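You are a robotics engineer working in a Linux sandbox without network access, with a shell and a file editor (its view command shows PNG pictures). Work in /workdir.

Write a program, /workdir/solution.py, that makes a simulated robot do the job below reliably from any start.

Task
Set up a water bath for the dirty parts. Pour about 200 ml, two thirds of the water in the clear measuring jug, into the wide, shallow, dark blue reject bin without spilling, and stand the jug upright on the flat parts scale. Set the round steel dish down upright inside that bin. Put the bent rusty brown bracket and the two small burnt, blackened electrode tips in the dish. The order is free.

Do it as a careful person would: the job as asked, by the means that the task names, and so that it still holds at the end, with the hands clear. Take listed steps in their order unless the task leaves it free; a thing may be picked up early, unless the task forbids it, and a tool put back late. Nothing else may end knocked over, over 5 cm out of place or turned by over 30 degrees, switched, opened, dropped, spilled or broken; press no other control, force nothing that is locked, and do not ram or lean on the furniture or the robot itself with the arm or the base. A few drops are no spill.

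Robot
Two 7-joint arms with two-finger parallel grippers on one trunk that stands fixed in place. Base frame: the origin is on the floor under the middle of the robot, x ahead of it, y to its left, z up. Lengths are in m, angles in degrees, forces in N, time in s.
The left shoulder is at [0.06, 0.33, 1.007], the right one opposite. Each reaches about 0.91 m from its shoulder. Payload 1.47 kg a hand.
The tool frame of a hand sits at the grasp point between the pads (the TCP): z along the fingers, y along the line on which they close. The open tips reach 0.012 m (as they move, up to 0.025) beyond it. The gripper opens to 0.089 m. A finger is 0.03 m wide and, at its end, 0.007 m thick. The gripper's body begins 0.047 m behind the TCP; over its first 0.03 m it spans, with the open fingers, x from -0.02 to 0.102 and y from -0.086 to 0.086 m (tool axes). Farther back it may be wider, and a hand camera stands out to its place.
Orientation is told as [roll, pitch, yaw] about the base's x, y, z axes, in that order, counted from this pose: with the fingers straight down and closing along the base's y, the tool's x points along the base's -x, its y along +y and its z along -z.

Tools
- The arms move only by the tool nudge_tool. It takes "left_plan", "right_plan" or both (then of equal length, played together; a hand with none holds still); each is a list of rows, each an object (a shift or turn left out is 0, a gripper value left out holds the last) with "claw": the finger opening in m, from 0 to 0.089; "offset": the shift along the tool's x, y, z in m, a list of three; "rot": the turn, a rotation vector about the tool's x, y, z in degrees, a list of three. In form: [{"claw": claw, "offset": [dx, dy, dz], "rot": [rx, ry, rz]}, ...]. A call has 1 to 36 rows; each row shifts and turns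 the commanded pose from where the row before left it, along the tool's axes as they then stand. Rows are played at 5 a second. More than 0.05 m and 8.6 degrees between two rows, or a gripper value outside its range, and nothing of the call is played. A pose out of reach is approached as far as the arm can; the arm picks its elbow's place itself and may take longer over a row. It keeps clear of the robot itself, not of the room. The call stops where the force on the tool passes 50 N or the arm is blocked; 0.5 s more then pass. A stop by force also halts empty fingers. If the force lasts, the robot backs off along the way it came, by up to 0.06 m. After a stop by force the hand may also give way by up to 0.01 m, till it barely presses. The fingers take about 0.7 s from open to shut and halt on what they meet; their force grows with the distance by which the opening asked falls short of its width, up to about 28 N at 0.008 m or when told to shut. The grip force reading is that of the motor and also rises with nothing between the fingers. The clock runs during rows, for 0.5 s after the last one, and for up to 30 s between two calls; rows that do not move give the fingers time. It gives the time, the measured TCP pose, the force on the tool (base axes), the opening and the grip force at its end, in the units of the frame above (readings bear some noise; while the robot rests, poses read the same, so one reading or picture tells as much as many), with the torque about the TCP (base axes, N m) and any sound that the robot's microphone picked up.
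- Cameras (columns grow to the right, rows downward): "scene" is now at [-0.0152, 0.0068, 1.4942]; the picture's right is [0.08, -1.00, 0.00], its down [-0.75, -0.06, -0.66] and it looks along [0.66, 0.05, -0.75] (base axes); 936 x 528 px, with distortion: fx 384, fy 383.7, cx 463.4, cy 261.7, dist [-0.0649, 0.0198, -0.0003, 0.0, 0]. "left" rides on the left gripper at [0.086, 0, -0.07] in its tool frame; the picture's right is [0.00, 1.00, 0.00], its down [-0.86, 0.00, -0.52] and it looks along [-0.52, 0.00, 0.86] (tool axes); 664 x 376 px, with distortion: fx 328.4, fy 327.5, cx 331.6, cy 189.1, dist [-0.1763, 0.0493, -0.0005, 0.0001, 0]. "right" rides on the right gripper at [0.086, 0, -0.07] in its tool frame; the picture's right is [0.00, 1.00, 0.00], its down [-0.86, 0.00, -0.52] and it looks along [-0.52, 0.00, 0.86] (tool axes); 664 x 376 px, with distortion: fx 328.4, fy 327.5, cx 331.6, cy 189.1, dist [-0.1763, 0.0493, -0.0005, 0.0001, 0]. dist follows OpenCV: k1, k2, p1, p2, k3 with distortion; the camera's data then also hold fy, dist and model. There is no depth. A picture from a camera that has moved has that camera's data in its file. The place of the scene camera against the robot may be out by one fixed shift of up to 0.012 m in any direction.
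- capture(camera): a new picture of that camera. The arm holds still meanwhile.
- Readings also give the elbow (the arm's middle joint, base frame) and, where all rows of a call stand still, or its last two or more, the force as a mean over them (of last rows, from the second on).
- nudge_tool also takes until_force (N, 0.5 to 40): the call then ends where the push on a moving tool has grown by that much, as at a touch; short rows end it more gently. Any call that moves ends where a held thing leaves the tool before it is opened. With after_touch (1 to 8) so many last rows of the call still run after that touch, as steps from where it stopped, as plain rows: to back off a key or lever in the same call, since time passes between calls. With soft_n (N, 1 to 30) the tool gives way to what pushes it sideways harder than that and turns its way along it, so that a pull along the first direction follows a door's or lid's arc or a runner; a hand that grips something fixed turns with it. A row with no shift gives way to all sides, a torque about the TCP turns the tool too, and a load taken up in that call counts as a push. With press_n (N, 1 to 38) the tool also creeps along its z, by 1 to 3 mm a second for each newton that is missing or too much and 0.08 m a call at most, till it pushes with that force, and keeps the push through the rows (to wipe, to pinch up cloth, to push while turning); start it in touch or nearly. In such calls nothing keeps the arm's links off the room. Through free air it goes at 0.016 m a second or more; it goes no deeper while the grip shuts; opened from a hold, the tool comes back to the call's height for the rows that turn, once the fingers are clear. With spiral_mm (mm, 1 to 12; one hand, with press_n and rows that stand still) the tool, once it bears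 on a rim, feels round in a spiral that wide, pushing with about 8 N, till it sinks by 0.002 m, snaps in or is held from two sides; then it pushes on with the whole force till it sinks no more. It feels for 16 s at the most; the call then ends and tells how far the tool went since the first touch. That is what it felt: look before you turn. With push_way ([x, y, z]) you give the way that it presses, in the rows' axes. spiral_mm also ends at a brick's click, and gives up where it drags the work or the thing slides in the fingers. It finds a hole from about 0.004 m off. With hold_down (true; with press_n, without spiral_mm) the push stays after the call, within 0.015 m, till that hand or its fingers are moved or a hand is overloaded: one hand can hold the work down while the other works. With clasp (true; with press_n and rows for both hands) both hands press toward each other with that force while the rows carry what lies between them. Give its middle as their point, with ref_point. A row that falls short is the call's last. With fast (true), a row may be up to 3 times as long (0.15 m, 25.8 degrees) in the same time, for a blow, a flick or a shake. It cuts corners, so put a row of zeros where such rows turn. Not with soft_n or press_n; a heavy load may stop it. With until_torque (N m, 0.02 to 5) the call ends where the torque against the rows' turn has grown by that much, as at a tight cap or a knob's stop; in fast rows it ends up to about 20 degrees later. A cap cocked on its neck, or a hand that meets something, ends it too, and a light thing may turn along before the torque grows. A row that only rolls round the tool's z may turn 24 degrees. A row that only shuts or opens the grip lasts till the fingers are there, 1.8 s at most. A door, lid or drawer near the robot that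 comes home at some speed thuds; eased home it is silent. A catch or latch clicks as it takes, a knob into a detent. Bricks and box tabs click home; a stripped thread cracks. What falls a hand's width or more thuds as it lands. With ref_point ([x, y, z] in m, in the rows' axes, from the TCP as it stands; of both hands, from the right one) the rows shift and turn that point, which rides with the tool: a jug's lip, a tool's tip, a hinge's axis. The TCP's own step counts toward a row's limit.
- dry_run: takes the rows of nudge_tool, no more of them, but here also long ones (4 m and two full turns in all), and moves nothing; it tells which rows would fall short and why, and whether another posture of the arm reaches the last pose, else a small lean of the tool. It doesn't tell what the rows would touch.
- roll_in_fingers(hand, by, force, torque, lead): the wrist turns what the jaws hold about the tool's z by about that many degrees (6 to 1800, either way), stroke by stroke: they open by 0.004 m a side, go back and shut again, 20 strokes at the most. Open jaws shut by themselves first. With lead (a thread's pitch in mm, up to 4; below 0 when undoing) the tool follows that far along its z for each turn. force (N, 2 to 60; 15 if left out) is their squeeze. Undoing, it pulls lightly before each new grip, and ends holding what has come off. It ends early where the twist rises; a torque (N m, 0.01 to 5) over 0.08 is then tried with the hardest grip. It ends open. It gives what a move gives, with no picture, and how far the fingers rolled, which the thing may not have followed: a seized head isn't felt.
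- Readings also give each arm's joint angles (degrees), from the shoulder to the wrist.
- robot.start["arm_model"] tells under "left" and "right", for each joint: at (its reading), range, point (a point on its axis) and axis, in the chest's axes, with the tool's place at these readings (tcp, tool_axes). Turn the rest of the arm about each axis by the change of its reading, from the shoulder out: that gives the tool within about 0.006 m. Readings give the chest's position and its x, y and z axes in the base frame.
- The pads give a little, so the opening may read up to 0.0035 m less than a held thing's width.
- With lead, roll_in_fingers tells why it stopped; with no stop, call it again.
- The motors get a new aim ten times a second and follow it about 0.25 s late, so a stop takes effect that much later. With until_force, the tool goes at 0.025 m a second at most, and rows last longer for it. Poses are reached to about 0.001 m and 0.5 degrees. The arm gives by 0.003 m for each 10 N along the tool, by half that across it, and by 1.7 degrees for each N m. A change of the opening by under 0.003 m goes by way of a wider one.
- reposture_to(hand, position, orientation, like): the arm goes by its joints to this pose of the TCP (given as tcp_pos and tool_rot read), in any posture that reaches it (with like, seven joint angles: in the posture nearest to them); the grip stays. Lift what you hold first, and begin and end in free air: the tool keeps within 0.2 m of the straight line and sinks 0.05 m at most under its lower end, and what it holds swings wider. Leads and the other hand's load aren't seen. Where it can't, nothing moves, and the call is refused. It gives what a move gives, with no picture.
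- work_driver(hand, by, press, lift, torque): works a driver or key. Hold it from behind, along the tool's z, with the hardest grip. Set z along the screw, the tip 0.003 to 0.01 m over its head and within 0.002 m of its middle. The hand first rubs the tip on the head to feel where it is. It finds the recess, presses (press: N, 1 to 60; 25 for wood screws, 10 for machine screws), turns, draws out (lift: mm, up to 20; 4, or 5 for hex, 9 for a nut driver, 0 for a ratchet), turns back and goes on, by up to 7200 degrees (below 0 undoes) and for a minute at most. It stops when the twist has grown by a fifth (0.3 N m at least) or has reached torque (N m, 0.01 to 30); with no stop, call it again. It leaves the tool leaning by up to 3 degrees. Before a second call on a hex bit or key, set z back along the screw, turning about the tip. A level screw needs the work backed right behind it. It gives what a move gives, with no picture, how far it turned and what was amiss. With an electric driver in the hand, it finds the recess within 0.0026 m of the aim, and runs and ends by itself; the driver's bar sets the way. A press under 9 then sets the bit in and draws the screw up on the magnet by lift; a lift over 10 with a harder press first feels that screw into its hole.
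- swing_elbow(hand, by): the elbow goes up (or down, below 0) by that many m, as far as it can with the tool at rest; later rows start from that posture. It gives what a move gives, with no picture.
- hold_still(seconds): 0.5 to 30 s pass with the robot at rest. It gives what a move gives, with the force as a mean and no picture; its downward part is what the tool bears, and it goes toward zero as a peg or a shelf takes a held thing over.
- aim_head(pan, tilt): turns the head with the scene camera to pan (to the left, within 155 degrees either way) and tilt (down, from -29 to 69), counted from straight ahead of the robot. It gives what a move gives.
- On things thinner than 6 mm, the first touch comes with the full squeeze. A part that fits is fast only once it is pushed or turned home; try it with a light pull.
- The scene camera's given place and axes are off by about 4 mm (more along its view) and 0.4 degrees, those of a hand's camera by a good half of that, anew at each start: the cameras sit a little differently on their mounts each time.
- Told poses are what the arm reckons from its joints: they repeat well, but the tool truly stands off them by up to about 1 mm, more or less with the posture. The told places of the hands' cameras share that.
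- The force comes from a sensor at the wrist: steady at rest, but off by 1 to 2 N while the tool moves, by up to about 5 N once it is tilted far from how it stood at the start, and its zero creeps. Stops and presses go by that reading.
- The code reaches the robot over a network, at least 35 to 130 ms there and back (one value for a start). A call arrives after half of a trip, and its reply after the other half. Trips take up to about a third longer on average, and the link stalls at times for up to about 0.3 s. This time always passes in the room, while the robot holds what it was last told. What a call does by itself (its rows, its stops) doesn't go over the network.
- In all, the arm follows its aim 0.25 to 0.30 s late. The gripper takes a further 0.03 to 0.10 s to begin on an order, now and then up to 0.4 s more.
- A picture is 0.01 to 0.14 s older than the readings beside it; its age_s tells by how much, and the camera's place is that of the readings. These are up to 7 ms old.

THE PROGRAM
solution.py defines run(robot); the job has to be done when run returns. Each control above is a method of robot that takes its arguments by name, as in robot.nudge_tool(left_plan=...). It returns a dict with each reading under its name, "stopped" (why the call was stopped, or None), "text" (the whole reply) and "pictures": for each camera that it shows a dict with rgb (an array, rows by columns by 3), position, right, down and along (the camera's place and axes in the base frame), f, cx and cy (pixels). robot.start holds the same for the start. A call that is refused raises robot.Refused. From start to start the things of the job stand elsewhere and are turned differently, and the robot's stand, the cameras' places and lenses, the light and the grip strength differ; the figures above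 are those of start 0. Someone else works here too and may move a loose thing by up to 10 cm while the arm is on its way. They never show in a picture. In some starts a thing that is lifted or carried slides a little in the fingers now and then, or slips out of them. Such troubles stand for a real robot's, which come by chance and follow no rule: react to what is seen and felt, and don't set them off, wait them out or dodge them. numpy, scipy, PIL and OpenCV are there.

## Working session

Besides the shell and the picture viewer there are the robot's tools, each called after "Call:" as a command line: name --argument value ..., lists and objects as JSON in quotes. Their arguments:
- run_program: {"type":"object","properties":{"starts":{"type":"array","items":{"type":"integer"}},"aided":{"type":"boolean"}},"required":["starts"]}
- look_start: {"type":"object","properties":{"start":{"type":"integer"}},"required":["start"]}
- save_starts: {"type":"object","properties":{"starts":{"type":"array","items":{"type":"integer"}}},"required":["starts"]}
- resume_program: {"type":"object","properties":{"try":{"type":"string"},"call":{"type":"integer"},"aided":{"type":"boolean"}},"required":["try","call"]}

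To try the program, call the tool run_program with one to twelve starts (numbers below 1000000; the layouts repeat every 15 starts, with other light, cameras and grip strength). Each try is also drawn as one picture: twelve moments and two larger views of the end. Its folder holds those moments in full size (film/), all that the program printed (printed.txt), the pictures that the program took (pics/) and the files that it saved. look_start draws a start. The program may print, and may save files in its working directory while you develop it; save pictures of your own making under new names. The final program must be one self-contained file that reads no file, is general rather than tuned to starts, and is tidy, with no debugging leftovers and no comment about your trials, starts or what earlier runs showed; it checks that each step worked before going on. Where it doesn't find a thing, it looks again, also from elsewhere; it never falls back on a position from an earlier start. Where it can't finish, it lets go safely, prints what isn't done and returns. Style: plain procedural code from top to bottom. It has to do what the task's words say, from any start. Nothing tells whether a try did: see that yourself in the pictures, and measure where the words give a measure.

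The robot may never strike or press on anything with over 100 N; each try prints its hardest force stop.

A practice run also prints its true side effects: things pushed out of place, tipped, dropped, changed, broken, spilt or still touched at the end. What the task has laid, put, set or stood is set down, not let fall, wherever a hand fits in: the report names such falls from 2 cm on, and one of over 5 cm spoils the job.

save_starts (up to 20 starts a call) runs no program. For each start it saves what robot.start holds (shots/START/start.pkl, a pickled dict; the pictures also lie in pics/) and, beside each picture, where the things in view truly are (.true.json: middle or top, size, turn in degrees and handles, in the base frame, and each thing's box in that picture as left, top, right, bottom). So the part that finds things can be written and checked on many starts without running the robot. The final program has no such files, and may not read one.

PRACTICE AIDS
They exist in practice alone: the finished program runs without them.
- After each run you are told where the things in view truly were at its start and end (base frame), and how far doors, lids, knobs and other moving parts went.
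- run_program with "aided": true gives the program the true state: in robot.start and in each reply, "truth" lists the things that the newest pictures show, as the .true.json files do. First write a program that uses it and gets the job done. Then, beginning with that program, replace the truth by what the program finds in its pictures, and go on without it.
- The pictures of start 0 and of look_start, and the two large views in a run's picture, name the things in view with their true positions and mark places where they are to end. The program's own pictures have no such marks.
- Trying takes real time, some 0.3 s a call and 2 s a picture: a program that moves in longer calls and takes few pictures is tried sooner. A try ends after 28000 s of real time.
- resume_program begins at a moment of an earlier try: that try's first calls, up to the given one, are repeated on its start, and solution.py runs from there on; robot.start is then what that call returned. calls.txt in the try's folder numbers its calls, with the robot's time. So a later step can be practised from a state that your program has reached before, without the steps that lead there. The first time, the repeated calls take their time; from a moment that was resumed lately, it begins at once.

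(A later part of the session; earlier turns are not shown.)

```bash
cd /workdir/dev; ls; cat build.sh; wc -l p*.py; cat p0_head.py p1_arm.py
```

```text
a1.py
a2.py
base0.py
bincache.py
bineval.py
binshow.py
build.sh
c1.py
cache.py
cache2.py
carve.py
carve2.py
carve3.py
crops.py
data.py
disp.py
e1.py
e2.py
e3.py
e4.py
e5.py
ed.py
ex1.py
ex2.py
ex3.py
ex4.py
ex5.py
ex6.py
kin.py
lib.py
mont.py
offline.py
p0_head.py
p0_old.py
p0_v2.py
p1_arm.py
p1_old.py
p1_v2.py
p2_see.py
p2_stub.py
p3_find.py
p3_job.py
p3_old.py
p3_v1.py
p3_v2.py
p4_job.py
p4_v1.py
p4_v2.py
p9_debug.py
pick.py
s1.py
s2.py
scalecache.py
sw.py
t1.py
t10.py
t11.py
t11b.py
t12.py
t13.py
t2.py
t3.py
t3b.py
t4.py
t5.py
t6.py
t7.py
t8.py
t9.py
tagpics.py
tipdata.py
tipfeat.py
tipfeat2.py
vis.py
#!/bin/bash
cd /workdir/dev
if [ "$1" = debug ]; then cat p0_head.py p1_arm.py p2_see.py p3_find.py p4_job.py p9_debug.py > ../solution.py
else cat p0_head.py p1_arm.py p2_see.py p3_find.py p4_job.py > ../solution.py; fi
cd ..; python -c "import solution" && python -m pyflakes solution.py 2>/dev/null; wc -l solution.py
   148 p0_head.py
   104 p0_old.py
   137 p0_v2.py
   306 p1_arm.py
   273 p1_old.py
   302 p1_v2.py
   272 p2_see.py
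    62 p2_stub.py
   293 p3_find.py
   391 p3_job.py
   391 p3_old.py
   270 p3_v1.py
   270 p3_v2.py
   370 p4_job.py
   381 p4_v1.py
   390 p4_v2.py
    88 p9_debug.py
    14 pick.py
  4462 total
"""Sets up a water bath for the dirty parts.

One hand takes the jug by its rim, pours two thirds of the water into the bin and stands the jug
on the scale. Then the bracket and the two tips are laid in the dish, and the dish is set into the
bin. Things are found by fitting their shapes to the camera pictures, and are looked at again
before each grasp and before anything is set down.

Poses are 4 x 4 matrices in the base frame, lengths are in metres and angles in degrees. The place
of a thing on the bench is (x, y, yaw).
"""
from itertools import chain, product
from types import SimpleNamespace

import cv2
import numpy as np
from PIL import Image, ImageDraw, ImageFont
from scipy.ndimage import maximum_filter
from scipy.spatial.transform import Rotation

HANDS = ("left", "right")
BENCH = 0.9
CLUTTER_HEIGHT = 0.2
TRAVEL_HEIGHT = BENCH + 0.28
HOVER = 0.065
REACH = 0.95
OPEN = 0.089
TRIES = 5
REGRIP_COST = 2.5

# The bin's x is its long axis, the jug's x points to its handle, the scale's x to its display.
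BIN_BASE, BIN_HEIGHT, BIN_FLOOR = (0.149, 0.089), 0.1, 0.004
JUG_FOOT, JUG_RIM, JUG_HEIGHT, JUG_LIP, JUG_HANDLE = 0.05, 0.06, 0.145, 0.07, 0.096
DISH_FOOT, DISH_RIM, DISH_HEIGHT, DISH_FLOOR = 0.058, 0.074, 0.042, 0.014
SCALE_HALF, SCALE_HEIGHT = (0.11, 0.085), 0.018
SCALE_PAN, SCALE_DISPLAY, SCALE_BUTTON = (-0.018, 0, 0), (0.087, 0, 0), (0.087, 0.056, 0)
PART_SIZE = {"bracket": (0.09, 0.044, 0.022), "tip": (0.018, 0.018, 0.018)}
BRACKET_HAT = 0.048
JUG_GRAMS, FULL_ML, LEFT_ML, SPARE_ML = 160, 300, 100, 16

# As the jug tips, its lip comes in over the bin's wall: the tilts, and at each how far out and how high the lip is.
# The jug keeps all its water up to the brim tilt, and a third of it at the pouring tilt.
BRIM_TILT, POUR_TILT = 52, 73.5
TIPPING = (0, 30, BRIM_TILT, POUR_TILT), (0.095, 0.055, 0, 0), (0.17, 0.175, 0.175, 0.145)
# The lip's places in the bin's frame; their yaw points out through the nearest wall.
POUR_SPOTS = [(x, 0.045 * side, 90 * side) for x in (-0.08, -0.04, 0, 0.04, 0.08) for side in (-1, 1)]
POUR_SPOTS += [(0.105, 0, 0), (-0.105, 0, 180)]
# Things are carried low, so that they do not fall far if they slip: the least height, and the cost of a metre more.
CARRY = {"jug": (0.025, 15), "bracket": (0.05, 6), "tip": (0.05, 6)}
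DISH_CARRY = BIN_HEIGHT + 0.04
JUG_OPENING, DISH_OPENING = 0.036, 0.03

KINDS = {"bin": "bin", "scale": "scale", "jug": "jug", "dish": "dish",
         "bracket": "bracket", "first tip": "tip", "second tip": "tip"}
PARTS = ("bracket", "first tip", "second tip")

# The height of the point looked at, the camera's distance and its slant, for a close view of each kind.
CLOSE_VIEW = {"bin": (0.06, 0.36, 10), "scale": (0.02, 0.33, 10), "jug": (0.07, 0.28, 30),
              "dish": (0.03, 0.28, 10), "bracket": (0.01, 0.28, 25), "tip": (0.01, 0.28, 35)}
# How far the fingers open to let go of each kind.
RELEASE = {"jug": 0.03, "dish": 0.016, "bracket": 0.01, "tip": 0.008}


class Trouble(Exception):
    """A step did not work out, but may if it is tried again."""


class Missing(Trouble):
    """A thing was not found, though it was looked for everywhere."""


# ---------------------------------------------------------------- poses

def shift(x=0.0, y=0.0, z=0.0):
    pose = np.eye(4)
    pose[:3, 3] = x, y, z
    return pose


def turn(axis, angle):
    pose = np.eye(4)
    pose[:3, :3] = cv2.Rodrigues(np.eye(3)["xyz".index(axis)] * np.radians(angle))[0]
    return pose


def standing(place, height=0.0):
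    """The pose of a thing that stands at this place, so high above the bench."""
    return shift(place[0], place[1], BENCH + height) @ turn("z", place[2])


def place_of(pose):
    return np.array([pose[0, 3], pose[1, 3], bearing(pose[:3, 0])])


def pointing(lean):
    """A hand that points down, leant so that the fingers point towards its camera's side (+x)."""
    return turn("y", -lean) @ turn("x", 180)


def apply(pose, points):
    return np.asarray(points) @ pose[:3, :3].T + pose[:3, 3]


def bearing(vector):
    return np.degrees(np.arctan2(vector[1], vector[0]))


def heading(angle):
    return np.array([np.cos(np.radians(angle)), np.sin(np.radians(angle))])


def wrap(angle, period=360):
    return (angle + period / 2) % period - period / 2


def apart(a, b):
    return float(np.hypot(a[0] - b[0], a[1] - b[1]))


def turn_between(a, b):
    """The rotation vector (degrees, in the axes of a) that turns pose a into pose b."""
    return Rotation.from_matrix(a[:3, :3].T @ b[:3, :3]).as_rotvec(degrees=True)


def unlike(a, b):
    """How far two poses are apart, with 10 degrees counted as 0.01 m."""
    return np.linalg.norm(a[:3, 3] - b[:3, 3]) + np.linalg.norm(turn_between(a, b)) / 1000


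def swept(start, goal, yaw):
    """Poses that lead straight from start to goal. They turn by yaw about the upright, and lean by what is left."""
    way, lean = goal[:3, 3] - start[:3, 3], np.radians(turn_between(turn("z", yaw) @ start, goal))
    count, poses = int(max(abs(yaw) / 15, np.linalg.norm(way) / 0.03)) + 1, []
    for share in np.arange(1, count + 1) / count:
        poses.append(shift(*(start[:3, 3] + share * way)))
        poses[-1][:3, :3] = (turn("z", share * yaw) @ start)[:3, :3] @ cv2.Rodrigues(share * lean)[0]
    return poses


def block(xs, ys, zs, step):
    """Points that fill the box between these bounds."""
    axes = [np.linspace(low, high, int(np.ceil((high - low) / step)) + 1) for low, high in (xs, ys, zs)]
    return np.stack(np.meshgrid(*axes), -1).reshape(-1, 3)


def ring(radius, height, count=48):
    angles = np.linspace(0, 2 * np.pi, count, endpoint=False)
    return np.column_stack([radius * np.cos(angles), radius * np.sin(angles), np.full(count, height)])


# ---------------------------------------------------------------- the arms

def tool_pose(bot, hand):
    pose = shift(*bot.now[hand + "_tcp_pos"])
    pose[:3, :3] = Rotation.from_euler("xyz", bot.now[hand + "_tool_rot"], degrees=True).as_matrix()
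    return pose @ turn("y", 180)


def joints(bot, hand):
    return np.array(bot.now[hand + "_joint angles"], float)


def finger_gap(bot, hand):
    return bot.now[hand + "_finger_gap"]


def arm_of(start, hand):
    arm = SimpleNamespace(**{name: np.array(value, float) for name, value in start["arm_model"][hand].items()})
    arm.point += start["chest position"]
    arm.tcp += start["chest position"]
    arm.shoulder = arm.point[0]
    return arm


def forward(arm, angles):
    """The tool's pose, the joints' places and the joints' axes at these joint angles."""
    rotation, offset = np.eye(3), np.zeros(3)
    points, axes = np.empty((7, 3)), np.empty((7, 3))
    for k, change in enumerate(np.radians(angles - arm.at)):
        points[k], axes[k] = rotation @ arm.point[k] + offset, rotation @ arm.axis[k]
        rotation = rotation @ cv2.Rodrigues(arm.axis[k] * change)[0]
        offset = points[k] - rotation @ arm.point[k]
    pose = shift(*(rotation @ arm.tcp + offset))
    pose[:3, :3] = rotation @ arm.tool_axes.T
    return pose, points, axes


def backbone(arm, angles):
    """The corners of the arm's middle line, from the shoulder to the gripper's body."""
    pose, points, axes = forward(arm, angles)
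    upper, lower = (points[k] + axes[k] * (axes[k] @ (points[3] - points[k])) for k in (2, 4))
    return np.array([points[0], upper, points[3], lower, points[5], points[6], apply(pose, [0, 0, -0.15])])


def plain_posture(arm, pose):
    """A first guess at the joint angles for a pose: elbow up and the arm in an upright plane."""
    angles = np.array([arm.axis[0, 2] * bearing(apply(pose, [0, 0, -0.25]) - arm.shoulder), 0, 0, 90, 0, 90, 0])
    guess, _, axes = forward(arm, angles)
    rest = guess[:3, :3].T @ pose[:3, :3]
    roll = bearing([rest[0, 0] + rest[1, 1], rest[1, 0] - rest[0, 1]])
    angles[6] = np.clip(roll * np.sign(axes[6] @ guess[:3, 2]), -165, 165)
    return angles


def inverse(arm, pose, angles=None):
    """Joint angles near the given ones that reach the pose, or None."""
    angles = plain_posture(arm, pose) if angles is None else angles
    for _ in range(25):
        now, points, axes = forward(arm, angles)
        error = np.r_[pose[:3, 3] - now[:3, 3], 0.3 * cv2.Rodrigues(pose[:3, :3] @ now[:3, :3].T)[0].ravel()]
        if np.linalg.norm(error) < 0.001:
            return angles
        jacobian = np.vstack([np.cross(axes, now[:3, 3] - points).T, 0.3 * axes.T])
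        step = np.degrees(jacobian.T @ np.linalg.solve(jacobian @ jacobian.T + 3e-4 * np.eye(6), error))
        angles = np.clip(angles + step * min(1, 25 / np.abs(step).max()), arm.range[:, 0] + 3, arm.range[:, 1] - 3)
        angles[3] = max(angles[3], 28)
    return None


def strain(arm, angles):
    """Grows as the arm nears a joint's limit, full stretch, a full fold or a straight wrist."""
    margin = np.minimum(angles - arm.range[:, 0], arm.range[:, 1] - angles)
    excess = np.r_[(30 - margin) / 20, (58 - angles[3]) / 16, (angles[3] - 145) / 12, (25 - angles[5]) / 25,
                   (np.abs(angles[[2, 4]]) - (45, 100)) / 40]
    return float(np.sum(np.maximum(excess, 0) ** 2))


def stretch(arm, pose):
    """A quick measure of how far the arm has to stretch for a pose; it is 4 at its full length."""
    to_shoulder = arm.shoulder - apply(pose, [0, 0, -0.247])
    along = to_shoulder @ pose[:3, 2]
    across = np.sqrt(to_shoulder @ to_shoulder - along ** 2)
    return (max(0, np.hypot(along, across - 0.076) - 0.6) / 0.024) ** 2


def follow(bot, hand, poses, angles=None):
    """Runs through poses in thought. Gives the last joint angles and the worst strain on the way."""
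    arm, worst = bot.arms[hand], 0.0
    for pose in poses:
        angles = inverse(arm, pose, angles)
        if angles is None:
            return None, np.inf
        forearm = np.linspace(*backbone(arm, angles)[3:5], 8)
        worst = max(worst, strain(arm, angles) + max(0, 0.08 - clearance(obstacles(bot), forearm)) * 150)
    return angles, worst


def move(bot, hand, poses, speed=0.2, spin=40, gap=None, touch=None):
    """Takes the tool through the poses. Gives False if a touch or anything else stopped it."""
    now, rows = tool_pose(bot, hand), []
    for pose in poses:
        way, rotation = pose[:3, 3] - now[:3, 3], turn_between(now, pose)
        count = int(5 * max(np.linalg.norm(way) / speed, np.linalg.norm(rotation) / spin)) + 1
        for k in range(count):
            axes = now[:3, :3] @ cv2.Rodrigues(np.radians(rotation) * k / count)[0]
            rows.append({"offset": (axes.T @ way / count).tolist(), "rot": (rotation / count).tolist()})
        now = pose
    if gap is not None:
        rows[0]["claw"] = gap
    guard = {"until_force": touch} if touch else {}
    for first in range(0, len(rows), 36):
        bot.now = bot.robot.nudge_tool(**{hand + "_plan": rows[first:first + 36]}, **guard)
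        if bot.now["stopped"]:
            poses = poses[:np.argmin([unlike(pose, tool_pose(bot, hand)) for pose in poses])]
            break
    if bot.load:
        bot.load.trail += poses
    return not bot.now["stopped"]


def move_freely(bot, hand, poses, **options):
    """A move that has to arrive without meeting anything."""
    if not move(bot, hand, poses, **options):
        raise Trouble(f"the {hand} hand was {bot.now['stopped']}")
    if unlike(tool_pose(bot, hand), poses[-1]) > 0.015:
        raise Trouble(f"the {hand} hand fell short of its aim")


def set_fingers(bot, hand, gap):
    bot.now = bot.robot.nudge_tool(**{hand + "_plan": [{"claw": gap}]})


def lifted(bot, hand, pose, height):
    """The pose raised straight up at first, then also drawn in so that it stays within reach."""
    out = pose[:2, 3] - bot.arms[hand].shoulder[:2]
    distance = np.linalg.norm(out)
    pull = max(0, height - 0.07) * np.clip((distance - 0.5) * 4, 0, 0.8)
    return shift(*(-out / distance * pull), height) @ pose


def raised(bot, hand, pose, level):
    """The empty hand's pose lifted to a level, and leant outwards as far as it takes to keep it in easy reach."""
    arm, high = bot.arms[hand], lifted(bot, hand, pose, max(0, level - pose[2, 3]))
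    facing = turn("z", bearing(high[:2, 3] - arm.shoulder[:2]))
    for lean in range(0, 41, 5):
        high[:3, :3] = (facing @ turn("y", -lean) @ facing.T @ pose)[:3, :3]
        if stretch(arm, high) < stretch(arm, pose) + 0.5:
            break
    return high


def descent(bot, hand, pose):
    """The empty hand's way down to a pose: at the height of travel, over the clutter, just above it and there."""
    top = BENCH + CLUTTER_HEIGHT
    return [raised(bot, hand, pose, level) for level in (TRAVEL_HEIGHT, top, min(top, pose[2, 3] + 0.05))] + [pose]


def swing(bot, hand, pose, angles, halvings=3):
    """Takes the arm by its joints to a pose in free air. A way that dips or is refused is gone in halves."""
    middle = (joints(bot, hand) + angles) / 2
    halfway = forward(bot.arms[hand], middle)[0]
    dip = max(0, min(tool_pose(bot, hand)[2, 3], pose[2, 3]) - halfway[2, 3])
    if dip < 0.025 or not halvings:
        orientation = Rotation.from_matrix((pose @ turn("y", 180))[:3, :3]).as_euler("xyz", degrees=True)
        try:
            bot.now = bot.robot.reposture_to(hand=hand, position=pose[:3, 3].tolist(),
                                             orientation=orientation.tolist(), like=angles.tolist())
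            return
        except bot.robot.Refused:
            pass
    halfway = shift(z=dip) @ halfway
    middle = inverse(bot.arms[hand], halfway, middle)
    if middle is None or not halvings:
        raise Trouble(f"the {hand} arm finds no way")
    swing(bot, hand, halfway, middle, halvings - 1)
    swing(bot, hand, pose, angles, halvings - 1)


def travel(bot, hand, pose, gap):
    """Takes the empty hand to a pose from above, with the arm in its plain posture. Low down it feels its way."""
    high, low, *rest = descent(bot, hand, pose)
    angles = inverse(bot.arms[hand], high)
    if angles is None:
        raise Trouble(f"the {hand} arm does not reach there")
    if tool_pose(bot, hand)[2, 3] < TRAVEL_HEIGHT - 0.01:
        move(bot, hand, descent(bot, hand, tool_pose(bot, hand))[-2::-1])
    swing(bot, hand, high, angles)
    move_freely(bot, hand, [low], speed=0.15, gap=gap)
    if low[2, 3] > pose[2, 3]:
        move_freely(bot, hand, rest, touch=8)


def parking_pose(bot, hand):
    """The arm is folded away to its own side, out of the head camera's view of the bench."""
    shoulder = bot.arms[hand].shoulder
    facing = 95 * np.sign(shoulder[1])
    return standing((*(shoulder[:2] + 0.3 * heading(facing)), facing), 0.4) @ pointing(0)


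def is_parked(bot, hand):
    return unlike(tool_pose(bot, hand), parking_pose(bot, hand)) < 0.03


def park(bot, hand):
    if not is_parked(bot, hand):
        travel(bot, hand, parking_pose(bot, hand), OPEN)


def take_hand(bot, *places):
    """Picks the hand that is nearest to all these places and parks the other one."""
    near, far = sorted(HANDS, key=lambda hand: max(apart(place, bot.arms[hand].shoulder) for place in places))
    park(bot, far)
    return near


# ---------------------------------------------------------------- room for the hand

def finger_reach(gap):
    """How far the finger tips stand out beyond the TCP at this opening."""
    return np.sqrt(0.055 ** 2 - ((gap - 0.018) / 2) ** 2) - 0.0296


def finger_points(gap):
    """Points of one finger, in the tool frame."""
    tip, half = finger_reach(gap), gap / 2
    return np.vstack([block((-0.015, 0.015), (half, half + 0.007), (tip - 0.012, tip), 0.0075),
                      block((-0.015, 0.015), (half, half + 0.012), (tip - 0.04, tip - 0.019), 0.012),
                      block((-0.015, 0.015), (half, half + 0.022), (tip - 0.058, tip - 0.046), 0.015),
                      block((-0.015, 0.015), (half + 0.02, half + 0.042), (tip - 0.1, tip - 0.072), 0.015)])


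def hand_points(gap):
    """Points of both fingers, the gripper's body and its camera, in the tool frame."""
    return np.vstack([finger_points(gap), finger_points(gap) * (1, -1, 1),
                      block((-0.02, 0.02), (-0.04, 0.04), (-0.05, -0.05), 0.014),
                      block((-0.038, 0.038), (-0.05, 0.05), (-0.13, -0.08), 0.025),
                      block((0.066, 0.102), (-0.018, 0.018), (-0.085, -0.05), 0.018)])


def outline(kind):
    """Points of a thing that is carried, in its own frame."""
    if kind == "jug":
        wall = [ring(JUG_FOOT + (JUG_RIM - JUG_FOOT) * share, JUG_HEIGHT * share, 16) for share in np.linspace(0, 1, 7)]
        return np.vstack([*wall, ring(JUG_FOOT / 2, 0, 6), block((0.1, 0.1), (-0.012, 0.012), (0.035, 0.13), 0.025)])
    length, width, height = PART_SIZE[kind]
    if kind == "tip":
        return np.vstack([ring(width / 2, 0, 8), ring(width / 2, height, 8), [(0, 0, 0), (0, 0, height / 2)]])
    return np.vstack([block((-length / 2, length / 2), (-width / 2, width / 2), (0, 0), 0.011),
                      block((-BRACKET_HAT / 2, BRACKET_HAT / 2), (-width / 2, width / 2), (height, height), 0.011)])


def obstacles(bot, *but):
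    """The known things, without the named ones and without what the hand carries."""
    carried = [bot.load.name] if bot.load else []
    return [thing for name, thing in bot.things.items() if name not in (*but, *carried) and thing.on not in carried]


def clearance(things, points):
    """The least distance from a set of points (or from each set) to the things; below zero inside one."""
    least = np.ones(points.shape[:-2])
    for thing in things:
        x, y, z = np.moveaxis(apply(np.linalg.inv(standing(thing.place, thing.height)), points), -1, 0)
        if thing.kind == "bin":
            beyond = np.maximum(np.abs(x) - BIN_BASE[0], np.abs(y) - BIN_BASE[1])
            distance = np.maximum(np.abs(beyond - 0.013) - 0.013, z - BIN_HEIGHT)
        elif thing.kind == "dish":
            wall = DISH_FOOT + (DISH_RIM - DISH_FOOT) * np.minimum(z / DISH_HEIGHT, 1)
            distance = np.maximum(np.abs(np.hypot(x, y) - wall) - 0.001, z - DISH_HEIGHT)
        elif thing.kind == "jug":
            handle = np.maximum(np.abs(x - 0.075) - 0.028, np.abs(y) - 0.012)
            distance = np.maximum(np.minimum(np.hypot(x, y) - JUG_RIM, handle), z - JUG_HEIGHT)
        elif thing.kind == "scale":
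            distance = np.max([np.abs(x) - SCALE_HALF[0], np.abs(y) - SCALE_HALF[1], z - SCALE_HEIGHT], 0)
        elif thing.kind == "tip":
            distance = np.maximum(np.hypot(x, y) - PART_SIZE["tip"][0] / 2, z - PART_SIZE["tip"][2])
        else:
            length, width, height = PART_SIZE["bracket"]
            top = np.where(np.abs(x) < BRACKET_HAT / 2 + 0.003, height, 0.007)
            distance = np.max([np.abs(x) - length / 2, np.abs(y) - width / 2, z - top], 0)
        least = np.minimum(least, distance.min(-1))
    return least


def crowding(room, wanted):
    """The cost of having less room than wanted; it is 3 where no room is left."""
    return 3 * np.maximum(0, 1 - room / wanted) ** 2


def cheapest(options, finish, most=80):
    """Picks from options (cost, ...) the one that is cheapest once finish has added its dearer costs."""
    least, best = 20, None
    for cost, *option in sorted(options, key=lambda option: option[0])[:most]:
        if cost >= least - 0.05:
            break
        extra, result = finish(*option)
        if cost + extra < least:
            least, best = cost + extra, result
    return (np.inf, None) if best is None else (least, best)


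def chosen(plan, aim):
    if plan[1] is None:
        raise Trouble(f"there is no way to {aim}")
    return plan[1]
```

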